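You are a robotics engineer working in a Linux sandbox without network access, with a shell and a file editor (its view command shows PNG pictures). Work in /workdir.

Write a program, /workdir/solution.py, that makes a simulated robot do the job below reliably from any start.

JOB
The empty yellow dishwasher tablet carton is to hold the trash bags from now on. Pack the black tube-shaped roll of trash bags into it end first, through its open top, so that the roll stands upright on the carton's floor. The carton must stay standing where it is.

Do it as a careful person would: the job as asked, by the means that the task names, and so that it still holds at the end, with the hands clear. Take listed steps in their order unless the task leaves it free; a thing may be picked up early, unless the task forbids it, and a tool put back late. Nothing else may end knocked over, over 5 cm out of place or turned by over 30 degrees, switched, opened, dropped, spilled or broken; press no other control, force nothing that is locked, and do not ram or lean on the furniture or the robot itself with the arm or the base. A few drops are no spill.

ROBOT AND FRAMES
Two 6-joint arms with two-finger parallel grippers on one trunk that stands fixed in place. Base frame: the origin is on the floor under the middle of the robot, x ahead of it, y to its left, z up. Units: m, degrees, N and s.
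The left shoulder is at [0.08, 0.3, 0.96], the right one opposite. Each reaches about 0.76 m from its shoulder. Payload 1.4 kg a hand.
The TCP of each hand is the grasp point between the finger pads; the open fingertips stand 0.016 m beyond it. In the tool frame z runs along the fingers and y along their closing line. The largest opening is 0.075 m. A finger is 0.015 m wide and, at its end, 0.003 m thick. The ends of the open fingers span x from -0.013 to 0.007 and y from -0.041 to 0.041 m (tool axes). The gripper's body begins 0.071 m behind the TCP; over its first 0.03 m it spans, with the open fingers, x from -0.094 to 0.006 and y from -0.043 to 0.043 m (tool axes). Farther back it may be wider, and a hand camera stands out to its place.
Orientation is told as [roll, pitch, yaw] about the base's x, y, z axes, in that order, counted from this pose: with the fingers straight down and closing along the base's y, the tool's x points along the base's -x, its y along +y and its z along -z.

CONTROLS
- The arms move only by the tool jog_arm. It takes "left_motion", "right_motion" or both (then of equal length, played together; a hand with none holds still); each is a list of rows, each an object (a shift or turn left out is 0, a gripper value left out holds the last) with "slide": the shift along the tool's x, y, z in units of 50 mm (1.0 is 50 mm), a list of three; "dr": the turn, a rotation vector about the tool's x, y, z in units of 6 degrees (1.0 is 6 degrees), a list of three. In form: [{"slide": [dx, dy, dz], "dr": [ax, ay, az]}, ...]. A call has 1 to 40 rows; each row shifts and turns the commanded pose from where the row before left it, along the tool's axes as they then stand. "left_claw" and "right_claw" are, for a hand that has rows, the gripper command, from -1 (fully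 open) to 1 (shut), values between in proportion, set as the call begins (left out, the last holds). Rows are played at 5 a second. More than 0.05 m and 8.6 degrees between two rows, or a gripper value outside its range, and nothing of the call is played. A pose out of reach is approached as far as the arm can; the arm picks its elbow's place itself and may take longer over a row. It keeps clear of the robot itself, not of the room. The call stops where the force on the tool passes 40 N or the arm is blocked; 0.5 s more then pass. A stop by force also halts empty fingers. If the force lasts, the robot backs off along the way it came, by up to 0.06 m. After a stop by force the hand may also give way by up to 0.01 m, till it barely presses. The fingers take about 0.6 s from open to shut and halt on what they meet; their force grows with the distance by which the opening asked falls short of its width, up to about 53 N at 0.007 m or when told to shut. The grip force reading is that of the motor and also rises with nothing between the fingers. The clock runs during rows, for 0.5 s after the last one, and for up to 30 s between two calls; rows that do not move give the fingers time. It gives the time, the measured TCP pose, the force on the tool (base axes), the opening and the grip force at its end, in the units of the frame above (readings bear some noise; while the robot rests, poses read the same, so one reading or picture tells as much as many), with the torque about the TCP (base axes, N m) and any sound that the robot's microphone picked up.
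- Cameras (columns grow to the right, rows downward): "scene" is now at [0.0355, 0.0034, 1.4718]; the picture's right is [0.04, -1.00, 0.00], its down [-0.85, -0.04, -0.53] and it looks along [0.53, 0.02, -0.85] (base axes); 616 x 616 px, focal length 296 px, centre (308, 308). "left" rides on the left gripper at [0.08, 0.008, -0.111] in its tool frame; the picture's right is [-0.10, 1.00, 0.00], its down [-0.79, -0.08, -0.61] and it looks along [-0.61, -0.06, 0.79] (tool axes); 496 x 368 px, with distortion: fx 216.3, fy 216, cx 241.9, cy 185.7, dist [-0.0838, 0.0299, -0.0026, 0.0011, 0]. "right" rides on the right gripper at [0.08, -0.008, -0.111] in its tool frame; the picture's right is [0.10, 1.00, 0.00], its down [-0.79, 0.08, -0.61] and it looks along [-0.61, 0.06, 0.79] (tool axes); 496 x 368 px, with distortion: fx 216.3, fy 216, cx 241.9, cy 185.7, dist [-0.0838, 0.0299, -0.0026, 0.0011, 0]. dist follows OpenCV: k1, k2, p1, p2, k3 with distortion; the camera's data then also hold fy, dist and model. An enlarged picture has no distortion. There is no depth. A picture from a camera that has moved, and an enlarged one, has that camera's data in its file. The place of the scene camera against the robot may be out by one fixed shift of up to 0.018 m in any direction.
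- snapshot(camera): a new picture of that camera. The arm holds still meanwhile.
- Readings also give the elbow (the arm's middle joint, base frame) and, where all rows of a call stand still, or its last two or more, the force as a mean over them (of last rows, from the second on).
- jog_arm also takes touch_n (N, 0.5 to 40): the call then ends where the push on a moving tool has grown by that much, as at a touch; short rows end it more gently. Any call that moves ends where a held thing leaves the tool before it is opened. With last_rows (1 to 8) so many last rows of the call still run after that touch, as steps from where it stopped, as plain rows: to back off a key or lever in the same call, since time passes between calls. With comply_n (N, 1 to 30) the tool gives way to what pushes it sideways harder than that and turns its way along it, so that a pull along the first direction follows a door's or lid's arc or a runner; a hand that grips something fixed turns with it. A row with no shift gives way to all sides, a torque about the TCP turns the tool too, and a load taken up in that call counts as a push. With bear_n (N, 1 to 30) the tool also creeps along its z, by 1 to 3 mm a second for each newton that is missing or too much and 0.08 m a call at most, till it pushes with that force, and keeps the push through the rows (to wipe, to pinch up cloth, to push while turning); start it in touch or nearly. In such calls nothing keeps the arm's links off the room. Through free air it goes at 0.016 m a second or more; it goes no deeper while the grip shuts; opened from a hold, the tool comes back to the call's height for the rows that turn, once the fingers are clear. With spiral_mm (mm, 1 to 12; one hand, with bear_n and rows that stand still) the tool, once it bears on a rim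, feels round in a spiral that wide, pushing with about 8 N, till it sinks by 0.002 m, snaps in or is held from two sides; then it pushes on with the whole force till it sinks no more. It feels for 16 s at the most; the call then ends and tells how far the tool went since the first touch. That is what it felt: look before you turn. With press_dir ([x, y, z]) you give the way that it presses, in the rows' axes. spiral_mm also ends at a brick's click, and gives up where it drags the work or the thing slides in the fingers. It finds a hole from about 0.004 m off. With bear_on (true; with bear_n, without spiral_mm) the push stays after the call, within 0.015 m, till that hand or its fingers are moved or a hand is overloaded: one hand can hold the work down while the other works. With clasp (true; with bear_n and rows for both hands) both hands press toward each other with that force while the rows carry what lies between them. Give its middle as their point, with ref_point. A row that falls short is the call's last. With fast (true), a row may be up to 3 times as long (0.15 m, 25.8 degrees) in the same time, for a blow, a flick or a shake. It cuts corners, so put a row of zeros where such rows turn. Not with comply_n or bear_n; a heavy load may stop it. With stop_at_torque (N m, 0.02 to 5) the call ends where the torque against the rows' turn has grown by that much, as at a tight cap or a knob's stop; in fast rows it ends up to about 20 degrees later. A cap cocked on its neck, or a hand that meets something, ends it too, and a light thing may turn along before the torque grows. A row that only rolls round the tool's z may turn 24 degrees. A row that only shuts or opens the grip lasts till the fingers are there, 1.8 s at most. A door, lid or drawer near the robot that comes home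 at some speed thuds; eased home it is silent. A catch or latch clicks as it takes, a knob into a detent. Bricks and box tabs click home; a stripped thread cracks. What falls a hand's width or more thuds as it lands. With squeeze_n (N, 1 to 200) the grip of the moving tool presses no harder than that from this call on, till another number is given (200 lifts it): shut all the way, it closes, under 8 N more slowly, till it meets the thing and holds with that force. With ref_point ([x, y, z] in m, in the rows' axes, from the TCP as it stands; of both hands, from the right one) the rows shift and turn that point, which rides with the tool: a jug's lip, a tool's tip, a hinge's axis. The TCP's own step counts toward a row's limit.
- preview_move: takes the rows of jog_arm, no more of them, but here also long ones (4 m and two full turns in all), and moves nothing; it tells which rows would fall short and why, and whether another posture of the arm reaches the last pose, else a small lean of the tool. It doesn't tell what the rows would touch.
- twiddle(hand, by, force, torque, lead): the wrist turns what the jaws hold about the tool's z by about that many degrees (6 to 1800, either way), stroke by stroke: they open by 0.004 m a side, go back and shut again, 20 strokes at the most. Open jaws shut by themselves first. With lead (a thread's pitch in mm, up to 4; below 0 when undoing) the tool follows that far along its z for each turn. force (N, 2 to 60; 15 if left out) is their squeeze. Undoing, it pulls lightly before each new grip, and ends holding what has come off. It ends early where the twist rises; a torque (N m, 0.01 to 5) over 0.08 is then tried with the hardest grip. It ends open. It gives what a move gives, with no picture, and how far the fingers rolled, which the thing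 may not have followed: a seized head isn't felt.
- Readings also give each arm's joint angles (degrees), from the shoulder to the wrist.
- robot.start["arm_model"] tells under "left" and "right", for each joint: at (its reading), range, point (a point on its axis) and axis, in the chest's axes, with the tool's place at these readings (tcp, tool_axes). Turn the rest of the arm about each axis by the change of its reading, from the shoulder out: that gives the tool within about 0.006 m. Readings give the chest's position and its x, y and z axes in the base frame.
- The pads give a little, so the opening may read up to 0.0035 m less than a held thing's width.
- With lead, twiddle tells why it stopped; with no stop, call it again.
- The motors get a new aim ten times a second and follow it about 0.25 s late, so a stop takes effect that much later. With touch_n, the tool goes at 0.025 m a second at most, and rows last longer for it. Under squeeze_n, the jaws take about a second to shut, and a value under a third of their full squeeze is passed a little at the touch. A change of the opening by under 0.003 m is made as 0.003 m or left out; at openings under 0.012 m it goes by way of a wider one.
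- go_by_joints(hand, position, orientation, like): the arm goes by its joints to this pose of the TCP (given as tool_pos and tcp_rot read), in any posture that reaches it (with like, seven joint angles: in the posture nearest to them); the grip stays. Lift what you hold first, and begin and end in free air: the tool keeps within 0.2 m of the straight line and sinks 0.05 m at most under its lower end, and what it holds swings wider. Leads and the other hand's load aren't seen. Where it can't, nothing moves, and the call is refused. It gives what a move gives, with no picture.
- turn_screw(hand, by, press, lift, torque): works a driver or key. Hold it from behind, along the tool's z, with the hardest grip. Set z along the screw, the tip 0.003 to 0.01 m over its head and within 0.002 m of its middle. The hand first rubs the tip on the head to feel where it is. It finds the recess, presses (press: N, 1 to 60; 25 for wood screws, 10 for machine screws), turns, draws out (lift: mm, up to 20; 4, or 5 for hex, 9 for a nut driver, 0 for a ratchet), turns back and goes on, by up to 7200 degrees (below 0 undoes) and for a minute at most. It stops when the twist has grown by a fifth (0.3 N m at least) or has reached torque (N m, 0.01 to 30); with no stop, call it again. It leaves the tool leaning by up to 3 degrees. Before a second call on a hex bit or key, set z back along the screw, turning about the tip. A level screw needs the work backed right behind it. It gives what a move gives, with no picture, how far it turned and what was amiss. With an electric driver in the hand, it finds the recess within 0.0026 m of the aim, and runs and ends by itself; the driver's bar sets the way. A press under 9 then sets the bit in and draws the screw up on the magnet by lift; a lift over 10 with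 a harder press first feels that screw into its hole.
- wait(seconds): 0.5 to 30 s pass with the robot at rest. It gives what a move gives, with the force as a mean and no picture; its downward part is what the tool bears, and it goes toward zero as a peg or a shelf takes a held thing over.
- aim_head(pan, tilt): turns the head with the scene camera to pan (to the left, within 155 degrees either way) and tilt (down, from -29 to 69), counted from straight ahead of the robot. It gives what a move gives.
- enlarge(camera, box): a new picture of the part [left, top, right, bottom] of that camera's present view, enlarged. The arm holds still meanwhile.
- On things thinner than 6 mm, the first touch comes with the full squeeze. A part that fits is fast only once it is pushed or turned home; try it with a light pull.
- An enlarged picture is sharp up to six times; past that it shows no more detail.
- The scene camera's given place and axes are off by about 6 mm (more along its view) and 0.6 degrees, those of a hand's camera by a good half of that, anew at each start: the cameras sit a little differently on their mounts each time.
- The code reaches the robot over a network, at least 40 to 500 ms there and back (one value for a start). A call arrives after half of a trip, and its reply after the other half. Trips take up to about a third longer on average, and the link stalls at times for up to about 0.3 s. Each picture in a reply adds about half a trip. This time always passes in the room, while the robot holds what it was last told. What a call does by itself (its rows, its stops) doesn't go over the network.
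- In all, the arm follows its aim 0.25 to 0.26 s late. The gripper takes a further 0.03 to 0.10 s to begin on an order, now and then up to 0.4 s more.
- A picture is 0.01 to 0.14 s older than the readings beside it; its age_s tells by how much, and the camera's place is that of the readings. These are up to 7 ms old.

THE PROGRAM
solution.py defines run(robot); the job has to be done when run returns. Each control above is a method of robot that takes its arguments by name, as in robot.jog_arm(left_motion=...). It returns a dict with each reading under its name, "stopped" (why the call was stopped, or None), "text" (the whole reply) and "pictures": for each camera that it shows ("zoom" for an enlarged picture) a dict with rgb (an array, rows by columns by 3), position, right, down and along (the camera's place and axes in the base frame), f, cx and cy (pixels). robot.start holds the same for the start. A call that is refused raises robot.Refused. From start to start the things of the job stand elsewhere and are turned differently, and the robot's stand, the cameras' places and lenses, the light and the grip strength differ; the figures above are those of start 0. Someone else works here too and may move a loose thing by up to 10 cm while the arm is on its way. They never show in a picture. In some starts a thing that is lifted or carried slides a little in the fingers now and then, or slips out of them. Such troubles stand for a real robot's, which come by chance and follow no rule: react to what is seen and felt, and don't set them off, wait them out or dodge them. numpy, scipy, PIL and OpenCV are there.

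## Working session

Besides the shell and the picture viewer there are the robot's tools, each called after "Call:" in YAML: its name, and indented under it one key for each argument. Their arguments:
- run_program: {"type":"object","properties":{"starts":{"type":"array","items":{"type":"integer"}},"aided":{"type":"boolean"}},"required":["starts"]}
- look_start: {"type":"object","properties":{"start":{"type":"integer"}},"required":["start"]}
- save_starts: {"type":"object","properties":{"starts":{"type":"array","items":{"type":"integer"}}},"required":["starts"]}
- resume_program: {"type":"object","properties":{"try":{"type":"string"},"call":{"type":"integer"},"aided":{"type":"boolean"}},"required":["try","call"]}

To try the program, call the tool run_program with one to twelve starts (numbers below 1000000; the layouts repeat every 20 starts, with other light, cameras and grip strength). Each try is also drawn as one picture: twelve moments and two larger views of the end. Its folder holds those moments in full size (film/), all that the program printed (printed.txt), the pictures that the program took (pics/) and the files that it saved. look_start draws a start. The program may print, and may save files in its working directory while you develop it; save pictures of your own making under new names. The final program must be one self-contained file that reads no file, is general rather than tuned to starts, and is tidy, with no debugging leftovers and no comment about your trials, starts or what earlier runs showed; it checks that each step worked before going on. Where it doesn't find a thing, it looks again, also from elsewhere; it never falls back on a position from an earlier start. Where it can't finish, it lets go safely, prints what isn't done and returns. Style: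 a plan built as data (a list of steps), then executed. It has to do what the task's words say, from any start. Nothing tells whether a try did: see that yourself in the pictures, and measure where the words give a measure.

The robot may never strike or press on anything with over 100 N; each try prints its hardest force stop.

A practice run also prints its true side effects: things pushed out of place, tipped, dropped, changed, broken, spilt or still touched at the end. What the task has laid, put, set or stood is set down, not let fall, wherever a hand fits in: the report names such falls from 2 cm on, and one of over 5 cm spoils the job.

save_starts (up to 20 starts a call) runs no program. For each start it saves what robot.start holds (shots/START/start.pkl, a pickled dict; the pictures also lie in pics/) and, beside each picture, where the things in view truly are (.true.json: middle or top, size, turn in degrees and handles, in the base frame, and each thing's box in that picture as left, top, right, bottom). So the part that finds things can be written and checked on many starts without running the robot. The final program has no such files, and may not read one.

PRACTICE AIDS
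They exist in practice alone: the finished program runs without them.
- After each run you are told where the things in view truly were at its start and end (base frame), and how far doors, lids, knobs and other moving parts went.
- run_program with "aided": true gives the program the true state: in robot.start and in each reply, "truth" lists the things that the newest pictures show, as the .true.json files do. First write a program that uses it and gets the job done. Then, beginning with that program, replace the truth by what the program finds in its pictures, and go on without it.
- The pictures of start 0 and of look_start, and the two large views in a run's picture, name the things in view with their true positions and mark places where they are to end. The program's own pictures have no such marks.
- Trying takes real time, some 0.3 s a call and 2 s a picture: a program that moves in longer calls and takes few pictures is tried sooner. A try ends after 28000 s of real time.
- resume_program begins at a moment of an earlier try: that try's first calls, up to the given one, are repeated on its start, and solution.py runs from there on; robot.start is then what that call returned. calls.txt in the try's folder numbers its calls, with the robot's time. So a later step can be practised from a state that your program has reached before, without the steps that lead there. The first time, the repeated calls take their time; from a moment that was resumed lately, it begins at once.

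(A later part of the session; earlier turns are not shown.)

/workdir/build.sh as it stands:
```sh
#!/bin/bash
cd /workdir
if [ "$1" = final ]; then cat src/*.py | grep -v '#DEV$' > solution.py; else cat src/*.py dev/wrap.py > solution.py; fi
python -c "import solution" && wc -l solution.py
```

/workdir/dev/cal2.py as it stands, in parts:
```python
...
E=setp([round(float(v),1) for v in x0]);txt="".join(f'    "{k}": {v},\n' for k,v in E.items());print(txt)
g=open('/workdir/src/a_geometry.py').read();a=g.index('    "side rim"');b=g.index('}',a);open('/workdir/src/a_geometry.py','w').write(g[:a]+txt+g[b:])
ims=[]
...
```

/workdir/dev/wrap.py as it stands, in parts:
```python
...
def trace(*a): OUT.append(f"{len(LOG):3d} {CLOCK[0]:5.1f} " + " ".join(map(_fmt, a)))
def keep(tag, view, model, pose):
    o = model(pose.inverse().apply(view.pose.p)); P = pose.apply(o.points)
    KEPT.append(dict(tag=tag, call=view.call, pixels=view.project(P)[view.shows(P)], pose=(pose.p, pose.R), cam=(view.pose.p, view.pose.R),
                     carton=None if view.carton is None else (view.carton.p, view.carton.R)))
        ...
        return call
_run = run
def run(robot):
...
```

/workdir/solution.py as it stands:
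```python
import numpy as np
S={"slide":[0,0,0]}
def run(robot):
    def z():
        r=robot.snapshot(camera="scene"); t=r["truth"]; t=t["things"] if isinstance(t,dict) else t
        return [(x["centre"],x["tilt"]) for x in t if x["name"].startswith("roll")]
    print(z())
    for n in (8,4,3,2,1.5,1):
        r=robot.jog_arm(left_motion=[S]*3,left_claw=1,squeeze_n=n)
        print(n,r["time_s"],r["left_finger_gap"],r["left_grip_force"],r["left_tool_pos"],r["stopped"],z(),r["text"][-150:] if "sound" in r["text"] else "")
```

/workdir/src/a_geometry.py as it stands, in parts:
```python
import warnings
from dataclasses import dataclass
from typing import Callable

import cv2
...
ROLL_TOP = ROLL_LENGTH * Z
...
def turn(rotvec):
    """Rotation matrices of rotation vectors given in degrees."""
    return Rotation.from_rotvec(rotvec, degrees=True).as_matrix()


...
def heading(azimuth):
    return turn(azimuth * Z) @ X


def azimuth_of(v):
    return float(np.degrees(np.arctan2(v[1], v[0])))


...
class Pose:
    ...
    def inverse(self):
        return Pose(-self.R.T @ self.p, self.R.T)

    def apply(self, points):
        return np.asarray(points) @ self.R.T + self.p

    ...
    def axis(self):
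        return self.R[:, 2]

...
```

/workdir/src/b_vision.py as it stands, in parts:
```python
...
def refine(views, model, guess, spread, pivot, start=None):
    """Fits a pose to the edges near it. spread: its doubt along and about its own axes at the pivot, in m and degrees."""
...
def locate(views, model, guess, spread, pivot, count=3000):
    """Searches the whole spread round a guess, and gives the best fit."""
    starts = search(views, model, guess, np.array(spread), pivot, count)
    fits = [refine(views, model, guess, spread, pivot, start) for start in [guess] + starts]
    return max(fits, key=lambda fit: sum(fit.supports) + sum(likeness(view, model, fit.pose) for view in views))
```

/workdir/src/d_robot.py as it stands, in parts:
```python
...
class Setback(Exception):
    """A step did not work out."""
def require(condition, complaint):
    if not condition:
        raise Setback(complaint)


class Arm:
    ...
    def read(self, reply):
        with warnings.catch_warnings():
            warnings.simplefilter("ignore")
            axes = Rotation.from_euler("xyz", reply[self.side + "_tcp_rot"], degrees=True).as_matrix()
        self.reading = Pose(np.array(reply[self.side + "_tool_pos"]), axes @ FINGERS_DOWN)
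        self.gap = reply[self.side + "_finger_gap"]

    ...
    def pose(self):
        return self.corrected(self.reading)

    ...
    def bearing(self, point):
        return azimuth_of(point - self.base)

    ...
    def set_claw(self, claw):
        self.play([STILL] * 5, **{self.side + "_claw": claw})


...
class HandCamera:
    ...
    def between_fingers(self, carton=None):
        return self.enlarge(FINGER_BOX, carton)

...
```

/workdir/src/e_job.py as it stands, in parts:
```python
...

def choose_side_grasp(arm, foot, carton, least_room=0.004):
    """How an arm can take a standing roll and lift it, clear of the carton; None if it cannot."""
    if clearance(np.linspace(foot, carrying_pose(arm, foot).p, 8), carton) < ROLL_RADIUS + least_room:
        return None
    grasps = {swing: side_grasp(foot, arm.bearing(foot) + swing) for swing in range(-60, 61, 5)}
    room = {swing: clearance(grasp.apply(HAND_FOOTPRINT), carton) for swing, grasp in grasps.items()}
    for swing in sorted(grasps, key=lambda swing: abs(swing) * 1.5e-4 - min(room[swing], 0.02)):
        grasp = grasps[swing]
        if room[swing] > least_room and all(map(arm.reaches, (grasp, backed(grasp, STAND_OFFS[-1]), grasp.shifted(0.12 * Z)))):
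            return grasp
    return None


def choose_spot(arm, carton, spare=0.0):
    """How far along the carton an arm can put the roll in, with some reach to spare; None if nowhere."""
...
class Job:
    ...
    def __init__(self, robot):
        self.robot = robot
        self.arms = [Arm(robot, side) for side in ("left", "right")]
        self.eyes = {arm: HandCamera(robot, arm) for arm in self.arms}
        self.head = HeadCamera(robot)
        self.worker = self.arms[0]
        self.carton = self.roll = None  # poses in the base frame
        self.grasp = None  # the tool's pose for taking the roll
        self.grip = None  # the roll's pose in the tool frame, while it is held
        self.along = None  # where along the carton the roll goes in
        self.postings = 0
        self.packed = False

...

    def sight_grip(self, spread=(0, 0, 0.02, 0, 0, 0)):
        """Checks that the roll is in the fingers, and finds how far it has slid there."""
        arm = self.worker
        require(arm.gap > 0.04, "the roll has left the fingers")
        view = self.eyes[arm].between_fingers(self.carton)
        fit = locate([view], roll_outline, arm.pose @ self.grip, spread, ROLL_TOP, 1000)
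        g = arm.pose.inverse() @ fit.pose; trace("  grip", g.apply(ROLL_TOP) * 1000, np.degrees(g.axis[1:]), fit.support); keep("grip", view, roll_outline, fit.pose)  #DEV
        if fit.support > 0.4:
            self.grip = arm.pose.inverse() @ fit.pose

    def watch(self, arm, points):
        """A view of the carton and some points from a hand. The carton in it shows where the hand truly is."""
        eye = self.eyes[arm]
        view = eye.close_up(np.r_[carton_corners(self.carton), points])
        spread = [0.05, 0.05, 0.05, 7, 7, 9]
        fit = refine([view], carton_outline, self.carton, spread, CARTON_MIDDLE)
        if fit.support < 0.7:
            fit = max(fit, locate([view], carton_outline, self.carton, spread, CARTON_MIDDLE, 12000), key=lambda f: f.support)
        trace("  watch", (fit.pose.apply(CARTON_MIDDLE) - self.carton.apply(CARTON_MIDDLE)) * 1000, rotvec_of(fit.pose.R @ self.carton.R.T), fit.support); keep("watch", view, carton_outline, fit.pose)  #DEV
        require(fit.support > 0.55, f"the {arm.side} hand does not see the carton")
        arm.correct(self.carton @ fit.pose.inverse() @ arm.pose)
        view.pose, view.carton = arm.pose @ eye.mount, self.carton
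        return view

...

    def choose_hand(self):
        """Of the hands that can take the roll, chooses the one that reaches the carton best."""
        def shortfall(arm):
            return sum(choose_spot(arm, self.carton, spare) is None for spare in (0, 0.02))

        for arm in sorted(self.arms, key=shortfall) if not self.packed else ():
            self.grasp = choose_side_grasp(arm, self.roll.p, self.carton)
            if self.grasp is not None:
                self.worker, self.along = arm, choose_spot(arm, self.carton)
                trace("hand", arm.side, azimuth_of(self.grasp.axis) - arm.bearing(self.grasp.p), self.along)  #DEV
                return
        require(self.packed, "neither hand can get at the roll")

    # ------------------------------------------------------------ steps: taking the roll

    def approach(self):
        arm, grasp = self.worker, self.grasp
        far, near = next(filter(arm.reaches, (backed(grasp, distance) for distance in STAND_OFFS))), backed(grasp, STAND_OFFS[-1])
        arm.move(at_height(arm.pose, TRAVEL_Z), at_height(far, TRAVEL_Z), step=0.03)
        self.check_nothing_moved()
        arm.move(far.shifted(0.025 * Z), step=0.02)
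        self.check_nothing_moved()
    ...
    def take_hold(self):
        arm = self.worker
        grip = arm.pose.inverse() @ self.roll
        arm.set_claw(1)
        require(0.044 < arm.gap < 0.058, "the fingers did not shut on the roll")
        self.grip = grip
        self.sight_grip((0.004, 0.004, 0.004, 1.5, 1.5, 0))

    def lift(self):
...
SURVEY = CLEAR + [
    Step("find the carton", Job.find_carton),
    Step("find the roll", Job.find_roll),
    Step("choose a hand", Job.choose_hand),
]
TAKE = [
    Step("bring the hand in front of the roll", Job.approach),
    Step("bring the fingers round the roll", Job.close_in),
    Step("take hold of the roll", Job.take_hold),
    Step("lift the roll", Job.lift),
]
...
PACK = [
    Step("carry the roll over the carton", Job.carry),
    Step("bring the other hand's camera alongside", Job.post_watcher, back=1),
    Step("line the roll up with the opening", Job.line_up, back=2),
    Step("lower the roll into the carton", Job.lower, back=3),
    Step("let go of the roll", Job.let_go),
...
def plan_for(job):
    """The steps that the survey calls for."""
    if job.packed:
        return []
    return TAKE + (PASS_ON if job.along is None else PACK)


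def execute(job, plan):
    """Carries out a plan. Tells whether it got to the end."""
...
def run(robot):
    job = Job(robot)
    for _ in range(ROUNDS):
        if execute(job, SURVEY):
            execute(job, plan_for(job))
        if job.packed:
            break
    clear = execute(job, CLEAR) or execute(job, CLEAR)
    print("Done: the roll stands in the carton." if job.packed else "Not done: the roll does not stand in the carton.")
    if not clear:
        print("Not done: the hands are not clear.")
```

```bash
cd /workdir && python - <<'EOF'
p='src/e_job.py'; s=open(p).read()
def rep(a,b):
    global s
    assert s.count(a)==1,(a,s.count(a)); s=s.replace(a,b)
a=s.index('    def choose_hand(self):'); b=s.index('    # ------------------------------------------------------------ steps: taking')
s=s[:a]+'''    def choose_hand(self):
        """Prefers a hand that has room to take the roll, reaches the carton easily and has not failed before."""
        def drawbacks(arm):
            return choose_spot(arm, self.carton) is None, self.failures[arm] + (choose_spot(arm, self.carton, 0.03) is None)

        if self.packed:
            return
        for least_room, arm in product((0.015, 0.004), sorted(self.arms, key=drawbacks)):
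            self.grasp = choose_side_grasp(arm, self.roll.p, self.carton, least_room)
            if self.grasp is not None:
                self.worker, self.along = arm, choose_spot(arm, self.carton)
                trace("hand", arm.side, azimuth_of(self.grasp.axis) - arm.bearing(self.grasp.p), self.along)  #DEV
                return
        raise Setback("neither hand can get at the roll")

'''+s[b:]
rep('def choose_side_grasp(arm, foot, carton, least_room=0.004):','def choose_side_grasp(arm, foot, carton, least_room):')
rep('''        self.postings = 0
''','''        self.postings = 0  # how often a hand has been sent to watch
        self.failures = dict.fromkeys(self.arms, 0)
''')
rep('''        if execute(job, SURVEY):
            execute(job, plan_for(job))
''','''        if execute(job, SURVEY) and not execute(job, plan_for(job)):
            job.failures[job.worker] += 1
''')
a=s.index('    def sight_grip('); b=s.index('    def watch(')
s=s[:a]+'''    def sight_grip(self):
        """Checks that the roll is in the fingers, and finds whether it has slid there."""
        arm = self.worker
        require(arm.gap > 0.04, "the roll has left the fingers")
        view = self.eyes[arm].between_fingers(self.carton)
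        kept = refine([view], roll_outline, arm.pose @ self.grip, [0.0003] * 3 + [0.1] * 3, ROLL_TOP)
        slid = locate([view], roll_outline, arm.pose @ self.grip, [0.012, 0, 0.02, 0, 2, 0], ROLL_TOP, 1500)
        if slid.support > max(kept.support, 0.3) + 0.2:
            self.grip = arm.pose.inverse() @ slid.pose
        g = self.grip; trace("  grip", g.apply(ROLL_TOP) * 1000, np.degrees(g.axis[1:]), kept.support, slid.support); keep("grip", view, roll_outline, arm.pose @ g)  #DEV

'''+s[b:]
rep('''        grip = arm.pose.inverse() @ self.roll
        arm.set_claw(1)
        require(0.044 < arm.gap < 0.058, "the fingers did not shut on the roll")
        self.grip = grip
        self.sight_grip((0.004, 0.004, 0.004, 1.5, 1.5, 0))
''','''        grip = arm.pose.inverse() @ Pose(self.roll.p, turn(azimuth_of(arm.pose.axis) * Z))
        arm.set_claw(1)
        require(0.044 < arm.gap < 0.058, "the fingers did not shut on the roll")
        view = self.eyes[arm].between_fingers(self.carton)
        fit = locate([view], roll_outline, arm.pose @ grip, [0.004] * 3 + [1.5, 1.5, 0], ROLL_TOP, 1000)
        self.grip = arm.pose.inverse() @ fit.pose if fit.support > 0.5 else grip
        g = self.grip; trace("  grip", g.apply(ROLL_TOP) * 1000, np.degrees(g.axis[1:]), fit.support); keep("grip", view, roll_outline, fit.pose)  #DEV
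''')
open(p,'w').write(s)
p='src/a_geometry.py'; s=open(p).read()
rep('from dataclasses import dataclass\n','from dataclasses import dataclass\nfrom itertools import product\n')
open(p,'w').write(s)
EOF
./build.sh
cat > dev/stage_move.py <<'EOF'

def _run(robot):
    """Emulates moved things by spoiling what the program believes."""
    rng = np.random.default_rng(int(robot.start["left_tool_pos"][0] * 1e4 + robot.start["right_tool_pos"][0] * 1e4))
    done = set()
    def spoil(name, what, lo, hi, limit):
        inner = getattr(Job, name)
        def wrapped(self, *a, **k):
            if name not in done:
                done.add(name)
                shift = rng.uniform(lo, hi) * heading(rng.uniform(*limit))
                old = getattr(self, what)
                setattr(self, what, Pose(old.p + shift, old.R @ turn(rng.uniform(-25, 25) * Z * (what == "carton"))))
                trace("STAGED", name, what, shift * 1000)
            return inner(self, *a, **k)
        for step in SURVEY + TAKE + PACK:
            if step.action is inner: step.action = wrapped
    spoil("choose_hand", "roll", 0.02, 0.06, (60, 200))
    spoil("line_up", "carton", 0.04, 0.1, (0, 360))
    _orig(robot)
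EOF
sed -i 's/^_run = run$/_run = _orig = run/' dev/wrap.py; ./build.sh; cat dev/stage_move.py >> solution.py
```

```text
1129 solution.py
1129 solution.py
```

```bash
cd /workdir && python - <<'EOF'
p='dev/stage_move.py'; s=open(p).read()
s=s.replace('''    spoil("line_up", "carton", 0.04, 0.1, (0, 360))
''','''    again = Job.sight_carton_again
    def wrapped(self):
        found = again(self)
        if self.grip is not None and "c" not in done:
            done.add("c")
            shift = rng.uniform(0.03, 0.1) * heading(rng.uniform(70, 290))
            self.carton = Pose(self.carton.p + shift, self.carton.R @ turn(rng.uniform(-25, 25) * Z))
            trace("STAGED carton", shift * 1000)
        return found
    Job.sight_carton_again = wrapped
''')
open(p,'w').write(s)
EOF
./build.sh; cat dev/stage_move.py >> solution.py
```

```text
1129 solution.py
```

Call:
run_program:
  starts: [51243,441,442,447,449,450,452,456]
  aided: true

```text
start 51243: the program ran to its end; ended at 249 s after 148 calls; force stops 0; side effects: none; picture: runs/013_start51243/film.png
truly, at the start (base frame, m): roll of trash bags middle [0.447, 0.099, 1.005], turned -7.0 degrees; tab box top [0.553, -0.061, 0.913], turned 9.0 degrees; dishwasher tablet box middle [0.553, -0.061, 0.997], turned 9.0 degrees; cutlery drawer middle [0.619, -0.147, 0.758], slid to 0.0 (shut 0.0, open 0.42); wide utensil drawer middle [0.615, 0.468, 0.756], slid to 0.0 (shut 0.0, open 0.42); mug middle [0.705, -0.34, 0.957], turned -130.0 degrees; tumbler middle [0.71, -0.135, 0.956], turned -90.0 degrees
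truly, at the end (base frame, m): roll of trash bags middle [0.538, -0.066, 1.008], turned -26.0 degrees; tab box top [0.553, -0.061, 0.913], turned 9.0 degrees; dishwasher tablet box middle [0.553, -0.061, 0.997], turned 9.0 degrees
truly, parts that move: cutlery drawer slides from 0 (shut) to 420 (open) mm: 0 at the start, 0 to 0 on the way, 0 at the end; wide utensil drawer slides from 0 (shut) to 420 (open) mm: 0 at the start, 0 to 0 on the way, 0 at the end
Could not bring the hand in front of the roll: the roll has been moved.
Could not lower the roll into the carton: the roll is caught on the carton.
Could not line the roll up with the opening: the carton is no longer where it was.
Done: the roll stands in the carton.

start 441: the program ran to its end; ended at 141 s after 98 calls; force stops 0; side effects: none; picture: runs/013_start441/film.png
truly, at the start (base frame, m): roll of trash bags middle [0.47, 0.281, 1.005], turned -5.0 degrees; tab box top [0.44, -0.057, 0.913], turned 124.0 degrees; dishwasher tablet box middle [0.44, -0.057, 0.997], turned 124.0 degrees; wide utensil drawer middle [0.565, 0.518, 0.756], slid to 0.0 (shut 0.0, open 0.42); cutlery drawer middle [0.569, -0.097, 0.758], slid to 0.0 (shut 0.0, open 0.42); mug middle [0.655, -0.29, 0.957], turned -130.0 degrees; tumbler middle [0.66, -0.085, 0.956], turned -90.0 degrees
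truly, at the end (base frame, m): roll of trash bags middle [0.427, -0.044, 1.008], turned -45.0 degrees; tab box top [0.44, -0.057, 0.913], turned 124.0 degrees; dishwasher tablet box middle [0.44, -0.057, 0.997], turned 124.0 degrees
truly, parts that move: wide utensil drawer slides from 0 (shut) to 420 (open) mm: 0 at the start, 0 to 0 on the way, 0 at the end; cutlery drawer slides from 0 (shut) to 420 (open) mm: 0 at the start, 0 to 0 on the way, 0 at the end
Could not bring the hand in front of the roll: the roll has been moved.
Could not line the roll up with the opening: the carton is no longer where it was.
Done: the roll stands in the carton.

start 442: the program ran to its end; ended at 140 s after 88 calls; force stops 0; side effects: none; picture: runs/013_start442/film.png
truly, at the start (base frame, m): roll of trash bags middle [0.485, 0.121, 1.005], turned -49.0 degrees; tab box top [0.422, -0.085, 0.913], turned -47.0 degrees; dishwasher tablet box middle [0.422, -0.085, 0.997], turned -47.0 degrees; cutlery drawer middle [0.569, -0.147, 0.758], slid to 0.0 (shut 0.0, open 0.42); wide utensil drawer middle [0.565, 0.468, 0.756], slid to 0.0 (shut 0.0, open 0.42); mug middle [0.655, -0.34, 0.957], turned -130.0 degrees; tumbler middle [0.66, -0.135, 0.956], turned -90.0 degrees; potato middle [0.685, 0.135, 0.939], turned -70.0 degrees; side plate middle [0.713, 0.39, 0.92], turned -90.0 degrees; spoon middle [0.705, 0.247, 0.919], turned -10.0 degrees; mug middle [0.73, -0.22, 0.957], turned 140.0 degrees
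truly, at the end (base frame, m): roll of trash bags middle [0.42, -0.083, 1.008], turned -37.0 degrees; dishwasher tablet box middle [0.422, -0.085, 0.997], turned -46.0 degrees
truly, parts that move: cutlery drawer slides from 0 (shut) to 420 (open) mm: 0 at the start, 0 to 0 on the way, 0 at the end; wide utensil drawer slides from 0 (shut) to 420 (open) mm: 0 at the start, 0 to 0 on the way, 0 at the end
Could not bring the hand in front of the roll: the roll has been moved.
Could not line the roll up with the opening: the carton is no longer where it was.
Done: the roll stands in the carton.

start 447: the program ran to its end; ended at 115 s after 97 calls; force stops 0; side effects: none; picture: runs/013_start447/film.png
truly, at the start (base frame, m): roll of trash bags middle [0.454, 0.072, 1.005], turned 62.0 degrees; dishwasher tablet box middle [0.422, -0.141, 0.997], turned -127.0 degrees; cutlery drawer middle [0.569, -0.197, 0.758], slid to 0.0 (shut 0.0, open 0.42); wide utensil drawer middle [0.565, 0.418, 0.756], slid to 0.0 (shut 0.0, open 0.42); mug middle [0.655, -0.39, 0.957], turned -130.0 degrees; tumbler middle [0.66, -0.185, 0.956], turned -90.0 degrees; side plate middle [0.713, 0.34, 0.92], turned -90.0 degrees; potato middle [0.685, 0.085, 0.939], turned -70.0 degrees; mug middle [0.73, -0.27, 0.957], turned 140.0 degrees; spoon middle [0.705, 0.197, 0.919], turned -10.0 degrees
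truly, at the end (base frame, m): roll of trash bags middle [0.41, -0.153, 1.008], turned 48.0 degrees; dishwasher tablet box middle [0.422, -0.141, 0.997], turned -127.0 degrees
truly, parts that move: cutlery drawer slides from 0 (shut) to 420 (open) mm: 0 at the start, 0 to 0 on the way, 0 at the end; wide utensil drawer slides from 0 (shut) to 420 (open) mm: 0 at the start, 0 to 0 on the way, 0 at the end
Could not bring the hand in front of the roll: the roll has been moved.
Could not line the roll up with the opening: the carton is no longer where it was.
Done: the roll stands in the carton.

start 449: the program ran to its end; ended at 105 s after 81 calls; force stops 0; side effects: none; picture: runs/013_start449/film.png
truly, at the start (base frame, m): roll of trash bags middle [0.538, 0.203, 1.005], turned -47.0 degrees; tab box top [0.414, -0.074, 0.913], turned -114.0 degrees; dishwasher tablet box middle [0.414, -0.074, 0.997], turned -114.0 degrees; cutlery drawer middle [0.569, -0.097, 0.758], slid to 0.0 (shut 0.0, open 0.42); wide utensil drawer middle [0.565, 0.518, 0.756], slid to 0.0 (shut 0.0, open 0.42); mug middle [0.655, -0.29, 0.957], turned -130.0 degrees; potato middle [0.685, 0.185, 0.939], turned -70.0 degrees; tumbler middle [0.66, -0.085, 0.956], turned -90.0 degrees; cucumber end middle [0.675, 0.085, 0.933], turned -90.0 degrees; spoon middle [0.705, 0.297, 0.919], turned -10.0 degrees; side plate middle [0.713, 0.44, 0.92], turned -90.0 degrees
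truly, at the end (base frame, m): roll of trash bags middle [0.419, -0.066, 1.008], turned -87.0 degrees; dishwasher tablet box middle [0.414, -0.074, 0.997], turned -114.0 degrees
truly, parts that move: cutlery drawer slides from 0 (shut) to 420 (open) mm: 0 at the start, 0 to 0 on the way, 0 at the end; wide utensil drawer slides from 0 (shut) to 420 (open) mm: 0 at the start, 0 to 0 on the way, 0 at the end
Could not bring the hand in front of the roll: the roll has been moved.
Could not bring the other hand's camera alongside: no hand reaches a view of the carton from the side.
Done: the roll stands in the carton.

start 450: the program ran to its end; ended at 188 s after 114 calls; force stops 0; side effects: none; picture: runs/013_start450/film.png
truly, at the start (base frame, m): roll of trash bags middle [0.533, 0.205, 1.005], turned -150.0 degrees; tab box top [0.471, -0.096, 0.913], turned -79.0 degrees; dishwasher tablet box middle [0.471, -0.096, 0.997], turned -79.0 degrees; cutlery drawer middle [0.619, -0.197, 0.758], slid to 0.0 (shut 0.0, open 0.42); wide utensil drawer middle [0.615, 0.418, 0.756], slid to 0.0 (shut 0.0, open 0.42); mug middle [0.705, -0.39, 0.957], turned -130.0 degrees; tumbler middle [0.71, -0.185, 0.956], turned -90.0 degrees
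truly, at the end (base frame, m): roll of trash bags middle [0.473, -0.105, 1.008], turned -166.0 degrees; dishwasher tablet box middle [0.471, -0.096, 0.997], turned -79.0 degrees
truly, parts that move: cutlery drawer slides from 0 (shut) to 420 (open) mm: 0 at the start, 0 to 0 on the way, 0 at the end; wide utensil drawer slides from 0 (shut) to 420 (open) mm: 0 at the start, 0 to 0 on the way, 0 at the end
Could not bring the hand in front of the roll: the roll has been moved.
Could not line the roll up with the opening: the carton is no longer where it was.
Could not check that the roll stands in the carton: the roll is not seen standing in the carton.
Done: the roll stands in the carton.

start 452: the program ran to its end; ended at 185 s after 111 calls; force stops 0; side effects: none; picture: runs/013_start452/film.png
truly, at the start (base frame, m): roll of trash bags middle [0.431, 0.132, 1.005], turned 154.0 degrees; tab box top [0.452, -0.055, 0.913], turned -167.0 degrees; dishwasher tablet box middle [0.452, -0.055, 0.997], turned -167.0 degrees; cutlery drawer middle [0.569, -0.147, 0.758], slid to 0.0 (shut 0.0, open 0.42); wide utensil drawer middle [0.565, 0.468, 0.756], slid to 0.0 (shut 0.0, open 0.42); mug middle [0.655, -0.34, 0.957], turned -130.0 degrees; tumbler middle [0.66, -0.135, 0.956], turned -90.0 degrees; potato middle [0.685, 0.135, 0.939], turned -70.0 degrees; side plate middle [0.713, 0.39, 0.92], turned -90.0 degrees; spoon middle [0.705, 0.247, 0.919], turned -10.0 degrees; mug middle [0.73, -0.22, 0.957], turned 140.0 degrees
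truly, at the end (base frame, m): roll of trash bags middle [0.442, -0.056, 1.008], turned 134.0 degrees; dishwasher tablet box middle [0.452, -0.055, 0.997], turned -167.0 degrees
truly, parts that move: cutlery drawer slides from 0 (shut) to 420 (open) mm: 0 at the start, 0 to 0 on the way, 0 at the end; wide utensil drawer slides from 0 (shut) to 420 (open) mm: 0 at the start, 0 to 0 on the way, 0 at the end
Could not bring the hand in front of the roll: the roll has been moved.
Could not bring the hand in front of the roll: the roll is not ahead of the fingers.
Could not line the roll up with the opening: the carton is no longer where it was.
Done: the roll stands in the carton.

start 456: the program ran to its end; ended at 159 s after 109 calls; force stops 0; side effects: none; picture: runs/013_start456/film.png
truly, at the start (base frame, m): roll of trash bags middle [0.561, 0.098, 1.005], turned -120.0 degrees; tab box top [0.472, -0.06, 0.913], turned 19.0 degrees; dishwasher tablet box middle [0.472, -0.06, 0.997], turned 19.0 degrees; cutlery drawer middle [0.569, -0.147, 0.758], slid to 0.0 (shut 0.0, open 0.42); wide utensil drawer middle [0.565, 0.468, 0.756], slid to 0.0 (shut 0.0, open 0.42); mug middle [0.655, -0.34, 0.957], turned -130.0 degrees; tumbler middle [0.66, -0.135, 0.956], turned -90.0 degrees; side plate middle [0.713, 0.39, 0.92], turned -90.0 degrees; potato middle [0.685, 0.135, 0.939], turned -70.0 degrees; spoon middle [0.705, 0.247, 0.919], turned -10.0 degrees; mug middle [0.73, -0.22, 0.957], turned 140.0 degrees
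truly, at the end (base frame, m): roll of trash bags middle [0.458, -0.065, 1.008], turned -103.0 degrees; tab box top [0.472, -0.06, 0.913], turned 19.0 degrees; dishwasher tablet box middle [0.472, -0.06, 0.997], turned 19.0 degrees
truly, parts that move: cutlery drawer slides from 0 (shut) to 420 (open) mm: 0 at the start, 0 to 0 on the way, 0 at the end; wide utensil drawer slides from 0 (shut) to 420 (open) mm: 0 at the start, 0 to 0 on the way, 0 at the end
Could not bring the hand in front of the roll: the roll has been moved.
Could not line the roll up with the opening: the carton is no longer where it was.
Could not check that the roll stands in the carton: the roll is not seen standing in the carton.
Done: the roll stands in the carton.
```

```bash
cd /workdir && grep -v -E ' grip |move \[' runs/013_start51243/out.txt | sed -n '34,110p' | cut -c1-150; grep -h ' end ' runs/013_start45[06]/out.txt; grep -B3 'not ahead' runs/013_start452/out.txt
```

```text
 31  47.1 fingers [1.1 0.4 1.7] 0.96
 32  47.1 ahead [-17.1 -10.4 124. ] [ 8.4 -2.3 28.5] [ 3.   0.3 -0. ] 0.83 0.43
 35  56.5 ahead [-19.4  -1.1  53. ] [ 0.8 -1.4  0.5] [ 1.8 -0.1 -0. ] 0.93 0.51
 35  56.5 == bring the fingers round the roll
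 37  60.2 ahead [-20.4   2.3  -5.5] [-3.5 -1.3 -0.6] [-1.2  0.1 -0. ] 0.93 0.65
 41  65.6 ahead [-21.6   3.2  -1.1] [-2.2  1.2 -0.3] [-0.7  0.  -0. ] 0.97 0.60
 44  69.8 ahead [-23.7  -1.5  -0.3] [ 0.4 -0.4 -0.4] [-0.   0.6 -0. ] 0.91 0.60
 44  69.8 == take hold of the roll
 46  73.3 == lift the roll
 49  79.7 == carry the roll over the carton
 50  79.7   carton moved [-0.2  0.2 -0. ] 0.88
 50  79.7 STAGED carton [-44.1 -20.    0. ]
 52  86.4 == bring the other hand's camera alongside
 53  92.3 == line the roll up with the opening
 55  92.3   carton moved [ 51.2 -11.7  -0. ] 0.60
 56  92.3   watch [12.3 17.8 15.6] [-1.5 -2.5 23.1] 0.85
 56  92.3 held [ 69.5  -0.  200. ] [0.4 0.1] surprise [-1.5  3.1 -2.3] 1 [0.71 0.67]
 56  92.3       TRUE mid [ 68.9   0.2 299. ] error [ 1.2 -0.1 -4. ] tilt 1 0.36 box [0.55 -0.06 1.00] 0
 60 102.4   carton moved [ 0.2  0.2 -0. ] 0.61
 61 102.4   watch [0.  0.4 0.3] [-0.3  0.  -0.1] 0.86
 61 102.4 held [ 23.4  -1.1 200.5] [-0.1  1.5] surprise [-9.1  4.   5.6] 1 [0.57 0.85]
 61 102.4       TRUE mid [ 16.8  22.7 295. ] error [  6.5 -21.2   0.4] tilt 1 1.51 box [0.55 -0.06 1.00] 0
 67 112.9   carton moved [-0.8 -6.   0. ] 0.57
 68 112.9   watch [ 0.1  4.6 -0.4] [ 0.4 -0.3  5.1] 0.90
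 68 112.9 held [ 18.2  -3.7 178.6] [-1.6 -0.3] surprise [-2.5  1.  -1.4] 1 [0.48 0.93]
 68 112.9       TRUE mid [  8.2  26.  274. ] error [  7.3 -30.2  -0.5] tilt 2 1.66 box [0.55 -0.06 1.00] 0
 74 123.2   carton moved [1.9 0.  0. ] 0.57
 75 123.2   watch [-1.   1.1  0.7] [-0.5  0.2 -0.2] 0.87
 75 123.2 held [ 15.3   2.6 197.8] [0.8 0.3] surprise [-0.1 -0.1  3. ] 1 [0.60 0.93]
 75 123.2       TRUE mid [  8.1  32.1 291. ] error [  8.5 -29.1   1.8] tilt 2 0.85 box [0.55 -0.06 1.00] 0
 81 133.5   carton moved [-5.1 -1.5  0. ] 0.55
 82 133.5   watch [ 4.8  0.7 -0.1] [ 0.3 -0.2  1.9] 0.89
 82 133.5 held [  9.9  -0.7 175. ] [-1.4 -0.5] surprise [ 1.4 -1.5 -2.8] 1 [0.47 0.95]
 82 133.5       TRUE mid [  7.1  32.3 270. ] error [  0.5 -33.8  -0.1] tilt 2 1.46 box [0.55 -0.06 1.00] 0
 82 133.5 == lower the roll into the carton
 85 140.2   carton moved [ 1.8  2.8 -0. ] 0.60
 86 140.2   watch [-1.4 -2.9 -0.3] [ 0.   0.  -2.8] 0.81
 86 140.2 held [  6.1  -0.8 176.2] [4.5 3.3] surprise [ 4.2 -0.9  0.5] 1 [0.48 0.95]
 86 140.2       TRUE mid [ 13.4  33.3 272. ] error [  0.2 -28.7  -1.3] tilt 5 5.60 box [0.55 -0.06 1.00] 0
 86 140.2 SETBACK lower the roll into the carton the roll is caught on the carton
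 87 146.1 == carry the roll over the carton
 89 147.8   carton moved [ 3.1  0.6 -0. ] 0.58
 90 150.5 == bring the other hand's camera alongside
 91 154.1 == line the roll up with the opening
 93 154.1   carton moved [-2. -2. -0.] 0.52
 94 154.1   watch [ 16.8 -24.   -5.2] [1.4 2.  0.8] 0.75
 94 154.1 held [  8.1  -2.1 212.1] [-0.2 -0.5] surprise [ 1.2 -2.2 -1.6] 2 [0.22 0.83]
 94 154.1       TRUE mid [  7.7  29.2 310. ] error [  0.2 -32.   -2.9] tilt 1 0.49 box [0.55 -0.06 1.00] 0
100 166.0   carton moved [ 8.2  6.5 -0. ] 0.52
101 166.0   watch [-8.2 -5.1  0.1] [-0.5  0.3 -6. ] 0.80
101 166.0 held [ 28.9   6.6 188.7] [0.3 0.7] surprise [-7.   2.7  3.5] 1 [0.48 0.95]
101 166.0       TRUE mid [ 15.7  28.9 282. ] error [ 13.6 -21.2   1.7] tilt 1 0.73 box [0.55 -0.06 1.00] 0
107 176.3   carton moved [ 1.7  5.2 -0. ] 0.44
107 176.3 SETBACK line the roll up with the opening the carton is no longer where it was
108 179.9 == carry the roll over the carton
110 181.7   carton moved [ 5.   7.9 -0. ] 0.47
112 181.7 carton [535.  -53.7 909.9] 0.03 0.83
113 186.6 == bring the other hand's camera alongside
114 190.0 == line the roll up with the opening
116 190.0   carton moved [-0.2  0.2  0. ] 0.88
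117 190.0   watch [ 9.2 -2.9  3.1] [ -0.1  -2.2 -12.8] 0.64
117 190.0 held [ 13.2   3.6 201.6] [-1.3 -0.8] surprise [ 2.6 -2.1 -3.2] 1 [0.79 0.83]
117 190.0       TRUE mid [ 10.2   0.4 298. ] error [ 0.8  1.9 -1.5] tilt 2 1.55 box [0.55 -0.06 1.00] 0
121 197.2   carton moved [ 0.  -0.1  0. ] 0.88
122 197.2   watch [-2.4  2.2 -0.2] [ -0.9   0.4 -10.3] 0.82
122 197.2 held [ 16.2   2.1 186.4] [ 1.1 -0.7] surprise [ 2.8 -1.2 -0.1] 1 [0.73 0.88]
122 197.2       TRUE mid [ 18.1  -0.8 283. ] error [-0.1  1.9 -1.6] tilt 1 1.26 box [0.55 -0.06 1.00] 0
125 202.1   carton moved [ 0. -0.  0.] 0.88
126 202.1   watch [-0.4  0.2  0.2] [-0.  -0.1 -0.1] 0.84
126 202.1 held [ 17.5   0.4 188.5] [ 1.  -0.4] surprise [ 0.  -0.1  0.1] 1 [0.79 0.80]
126 202.1       TRUE mid [ 18.8  -3.  285. ] error [ 0.4  2.6 -1.5] tilt 1 1.12 box [0.55 -0.06 1.00] 0
126 202.1 == lower the roll into the carton
129 208.3   carton moved [ 0.  -0.1  0. ] 0.89
130 208.3   watch [-0.  -0.   0.1] [ 0.1  0.1 -0. ] 0.86
130 208.3 held [ 19.5  -2.9 148.7] [-1.   0.2] surprise [-1.5  2.2  1. ] 1 [0.65 0.91]
130 208.3       TRUE mid [ 17.6  -3.8 244. ] error [ 0.3  1.2 -0.3] tilt 1 0.99 box [0.55 -0.06 1.00] 0
133 214.8   carton moved [ 0.1 -0.1 -0. ] 0.88
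 98 152.3 end [  4.1 -12.4   2.4] [0.7 2.4] [0.83 0.72] [0.56 0.26]
112 177.9 end [ 8.2 -0.9  1.2] [-0.1 -0.2] [0.68 0.76] [0.42 0.31]
 94 129.4 end [40.5 -4.6  6.7] [-1.  -0.2] [0.74 0.49] [0.32 0.46]
107 150.5 end [13.  -0.1  2.4] [0.7 0.3] [0.67 0.87] [0.37 0.40]
 32  44.1       TRUE mid [ -21.6 -186.9   95. ] error [ 1.4  1.2 -1.8] tilt 0 0.35 box [0.45 -0.06 1.00] 0
 33  44.1 fingers [-2.7 -1.   6.1] 0.96
 34  44.1 ahead [ 42.1  -2.1 126. ] [  9.8   8.4 -32.7] [2.9 0.6 0. ] 0.47 0.43
 34  44.1 SETBACK bring the hand in front of the roll the roll is not ahead of the fingers
```

```bash
cd /workdir && for d in runs/009* runs/011* runs/013*; do echo -n "$(basename $d | sed 's/_start/:/') $(grep 'carton moved' $d/out.txt | awk '{print $NF}' | sort | head -2 | tr '\n' ' ') w $(grep '  watch' $d/out.txt | awk '{print $NF}' | sort | head -2 | tr '\n' ' ') | "; done; echo; grep -A4 'STAGED carton' runs/013*/out.txt | grep 'carton moved' | cut -c1-90; grep -h -E 'carton moved|STAGED carton|SETB' runs/013_start450/out.txt runs/013_start456/out.txt | cut -c1-80 | awk 'NR%1==0' | tail -42; python dev/kept.py 400 4 013_start452:34,36 013_start450:end1,end2 013_start456:94,93
```

```text
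009:400 0.94 0.95  w 0.86 0.87  | 009:402 0.88 0.89  w 0.83 0.85  | 009:403 0.90 0.90  w  | 009:404 0.89 0.89  w 0.80 0.84  | 009:405 0.84 0.84  w 0.80 0.81  | 009:406 0.93 0.93  w 0.87 0.88  | 009:407 0.86 0.87  w 0.85 0.85  | 009:409 0.90 0.90  w 0.76 0.87  | 009:410 0.93 0.94  w 0.81 0.81  | 009:412 0.87 0.88  w 0.73 0.75  | 009:413 0.94 0.95  w 0.81 0.83  | 009:418 0.90 0.90  w 0.76 0.77  | 011:123463 0.46 0.51  w 0.90 0.90  | 011:250017 0.96 0.97  w 0.85 0.86  | 011:333335 0.95 0.95  w 0.84 0.84  | 011:481234 0.31 0.45  w 0.75 0.88  | 011:512348 0.95 0.96  w 0.83 0.87  | 011:51243 0.91 0.91  w  | 011:606061 0.89 0.91  w 0.81 0.82  | 011:742219 0.79 0.82  w 0.89 0.89  | 011:77714 0.24 0.67  w 0.83 0.83  | 011:888886 0.93 0.93  w 0.85 0.87  | 011:90211 0.95 0.95  w 0.83 0.85  | 011:950400 0.94 0.95  w 0.68 0.68  | 013:441 0.13 0.27  w 0.84 0.84  | 013:442 0.18 0.31  w 0.85 0.87  | 013:447 0.31 0.32  w 0.74 0.76  | 013:449 0.30 0.89  w 0.87 0.88  | 013:450 0.32 0.38  w 0.86 0.87  | 013:452 0.16 0.21  w 0.81 0.83  | 013:456 0.06 0.11  w 0.85 0.87  | 013:51243 0.39 0.44  w 0.64 0.75  | 
 10  19.3   carton moved [-0. -0.  0.] 0.96
 12  19.3 SETBACK bring the hand in front of the roll the roll has been moved
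 21  35.6   carton moved [ 0.1 -0.  -0. ] 0.38
 29  46.3   carton moved [0.1 0.  0. ] 0.32
 54  80.6   carton moved [-0.1  0.2 -0. ] 0.86
 54  80.6 STAGED carton [-4.6 78.   0. ]
 60  93.6   carton moved [ -4.6 -30.7   0. ] 0.40
 60  93.6 SETBACK line the roll up with the opening the carton is no longer wher
 62  97.2   carton moved [ -4.6 -30.9   0. ] 0.39
 70 108.0   carton moved [-0.1 -0.  -0. ] 0.88
 77 118.1   carton moved [-0.  0. -0.] 0.93
 81 124.2   carton moved [-0.  0. -0.] 0.94
 85 130.8   carton moved [ 0.1 -0.  -0. ] 0.95
 97 152.3   carton moved [ 0.1 -0.1 -0. ] 0.96
 98 152.3 SETBACK check that the roll stands in the carton the roll is not seen 
111 177.9   carton moved [ 0.  -0.1 -0. ] 0.60
 10  18.2   carton moved [0. 0. 0.] 0.91
 12  18.2 SETBACK bring the hand in front of the roll the roll has been moved
 21  32.2   carton moved [0.9 0.5 0. ] 0.06
 30  41.7   carton moved [ 0.1 -0.  -0. ] 0.74
 48  63.1   carton moved [-0.1  0.  -0. ] 0.91
 48  63.1 STAGED carton [-20.4 -78.2   0. ]
 53  74.5   carton moved [29.6 30.9  0. ] 0.13
 53  74.5 SETBACK line the roll up with the opening the carton is no longer wher
 55  77.5   carton moved [23.3 30.3 -0. ] 0.11
 61  84.9   carton moved [-0.2  0.   0. ] 0.85
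 66  91.4   carton moved [-0.1 -0.   0. ] 0.84
 73  99.1   carton moved [0.1 0.  0. ] 0.87
 77 104.0   carton moved [ 0.1 -0.   0. ] 0.87
 81 109.7   carton moved [0.  0.1 0. ] 0.87
 93 129.4   carton moved [0.1 0.  0. ] 0.90
 94 129.4 SETBACK check that the roll stands in the carton the roll is not seen 
106 150.5   carton moved [-0.  0.  0.] 0.85Traceback (most recent call last):
  File "/workdir/dev/kept.py", line 21, in <module>
    ims+=[tile(LOG,k,size,run) for k in hit]
          ~~~~^^^^^^^^^^^^^^^^
  File "/workdir/dev/kept.py", line 7, in tile
    im=picture(LOG,k['call'])['rgb'].copy()
       ~~~~~~~^^^^^^^^^^^^^^^
  File "/workdir/dev/kept.py", line 5, in picture
    p=list(LOG[i][2]['pictures'].values())[0];return {**p,'rgb':cv2.imdecode(p['rgb'],1)}
      ~~~~~~~~~~~~~~~~~~~~~~~~~~~~~~~~~~~~^^^
IndexError: list index out of range
```

View /tmp/a.png

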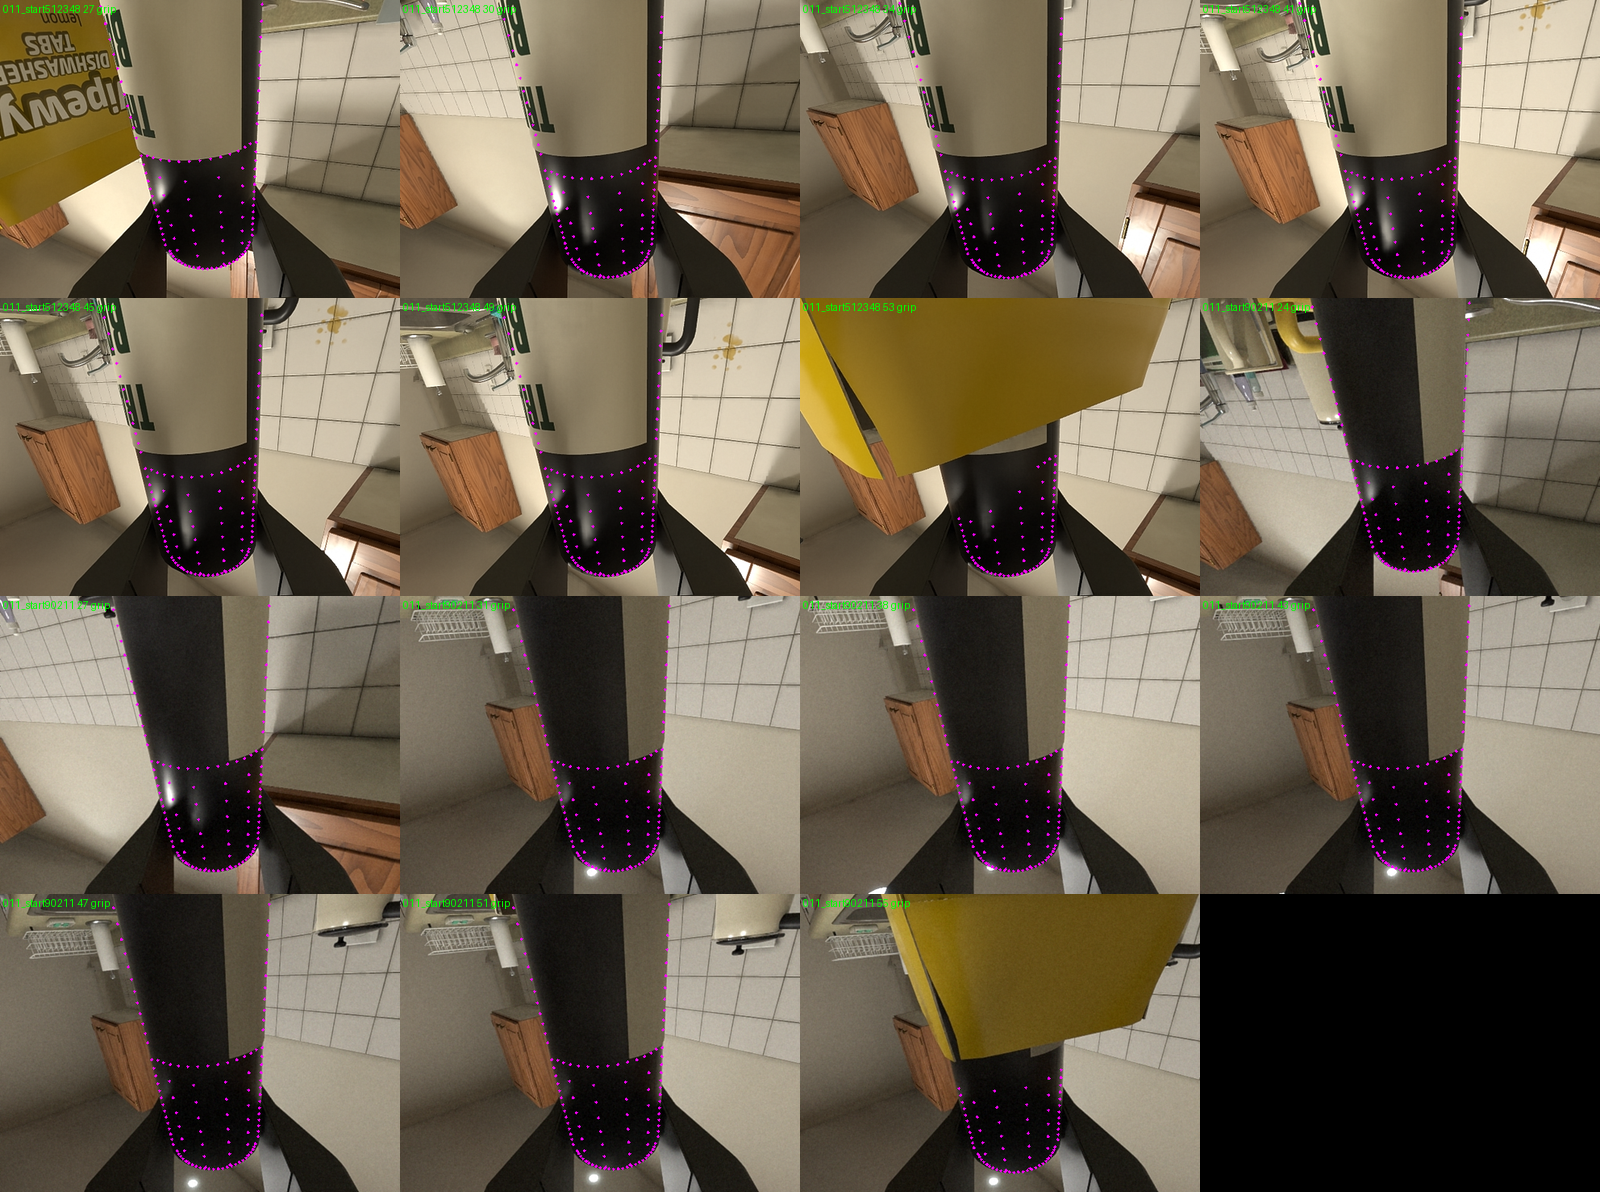

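```bash
cd /workdir && python dev/kept.py 330 4 013_start452:ahead 013_start450:end1,end2 013_start456:94,93 013_start51243:55 && grep ahead runs/013_start452/out.txt
```

```text
 34  44.1 ahead [ 42.1  -2.1 126. ] [  9.8   8.4 -32.7] [2.9 0.6 0. ] 0.47 0.43
 34  44.1 SETBACK bring the hand in front of the roll the roll is not ahead of the fingers
 51  74.2 ahead [-18.8 -14.5 107.6] [-15.8  -8.9  25.2] [ 0.4  0.7 -0. ] 0.88 0.65
 53  81.2 ahead [-20.6  -2.9  52.9] [-2.3 -1.2 -3.8] [-1.  -0.6  0. ] 0.93 0.57
 56  86.1 ahead [-20.3  -0.5  -4.5] [-2.1 -0.2 -2.1] [-0.4 -0.6  0. ] 0.93 0.71
```

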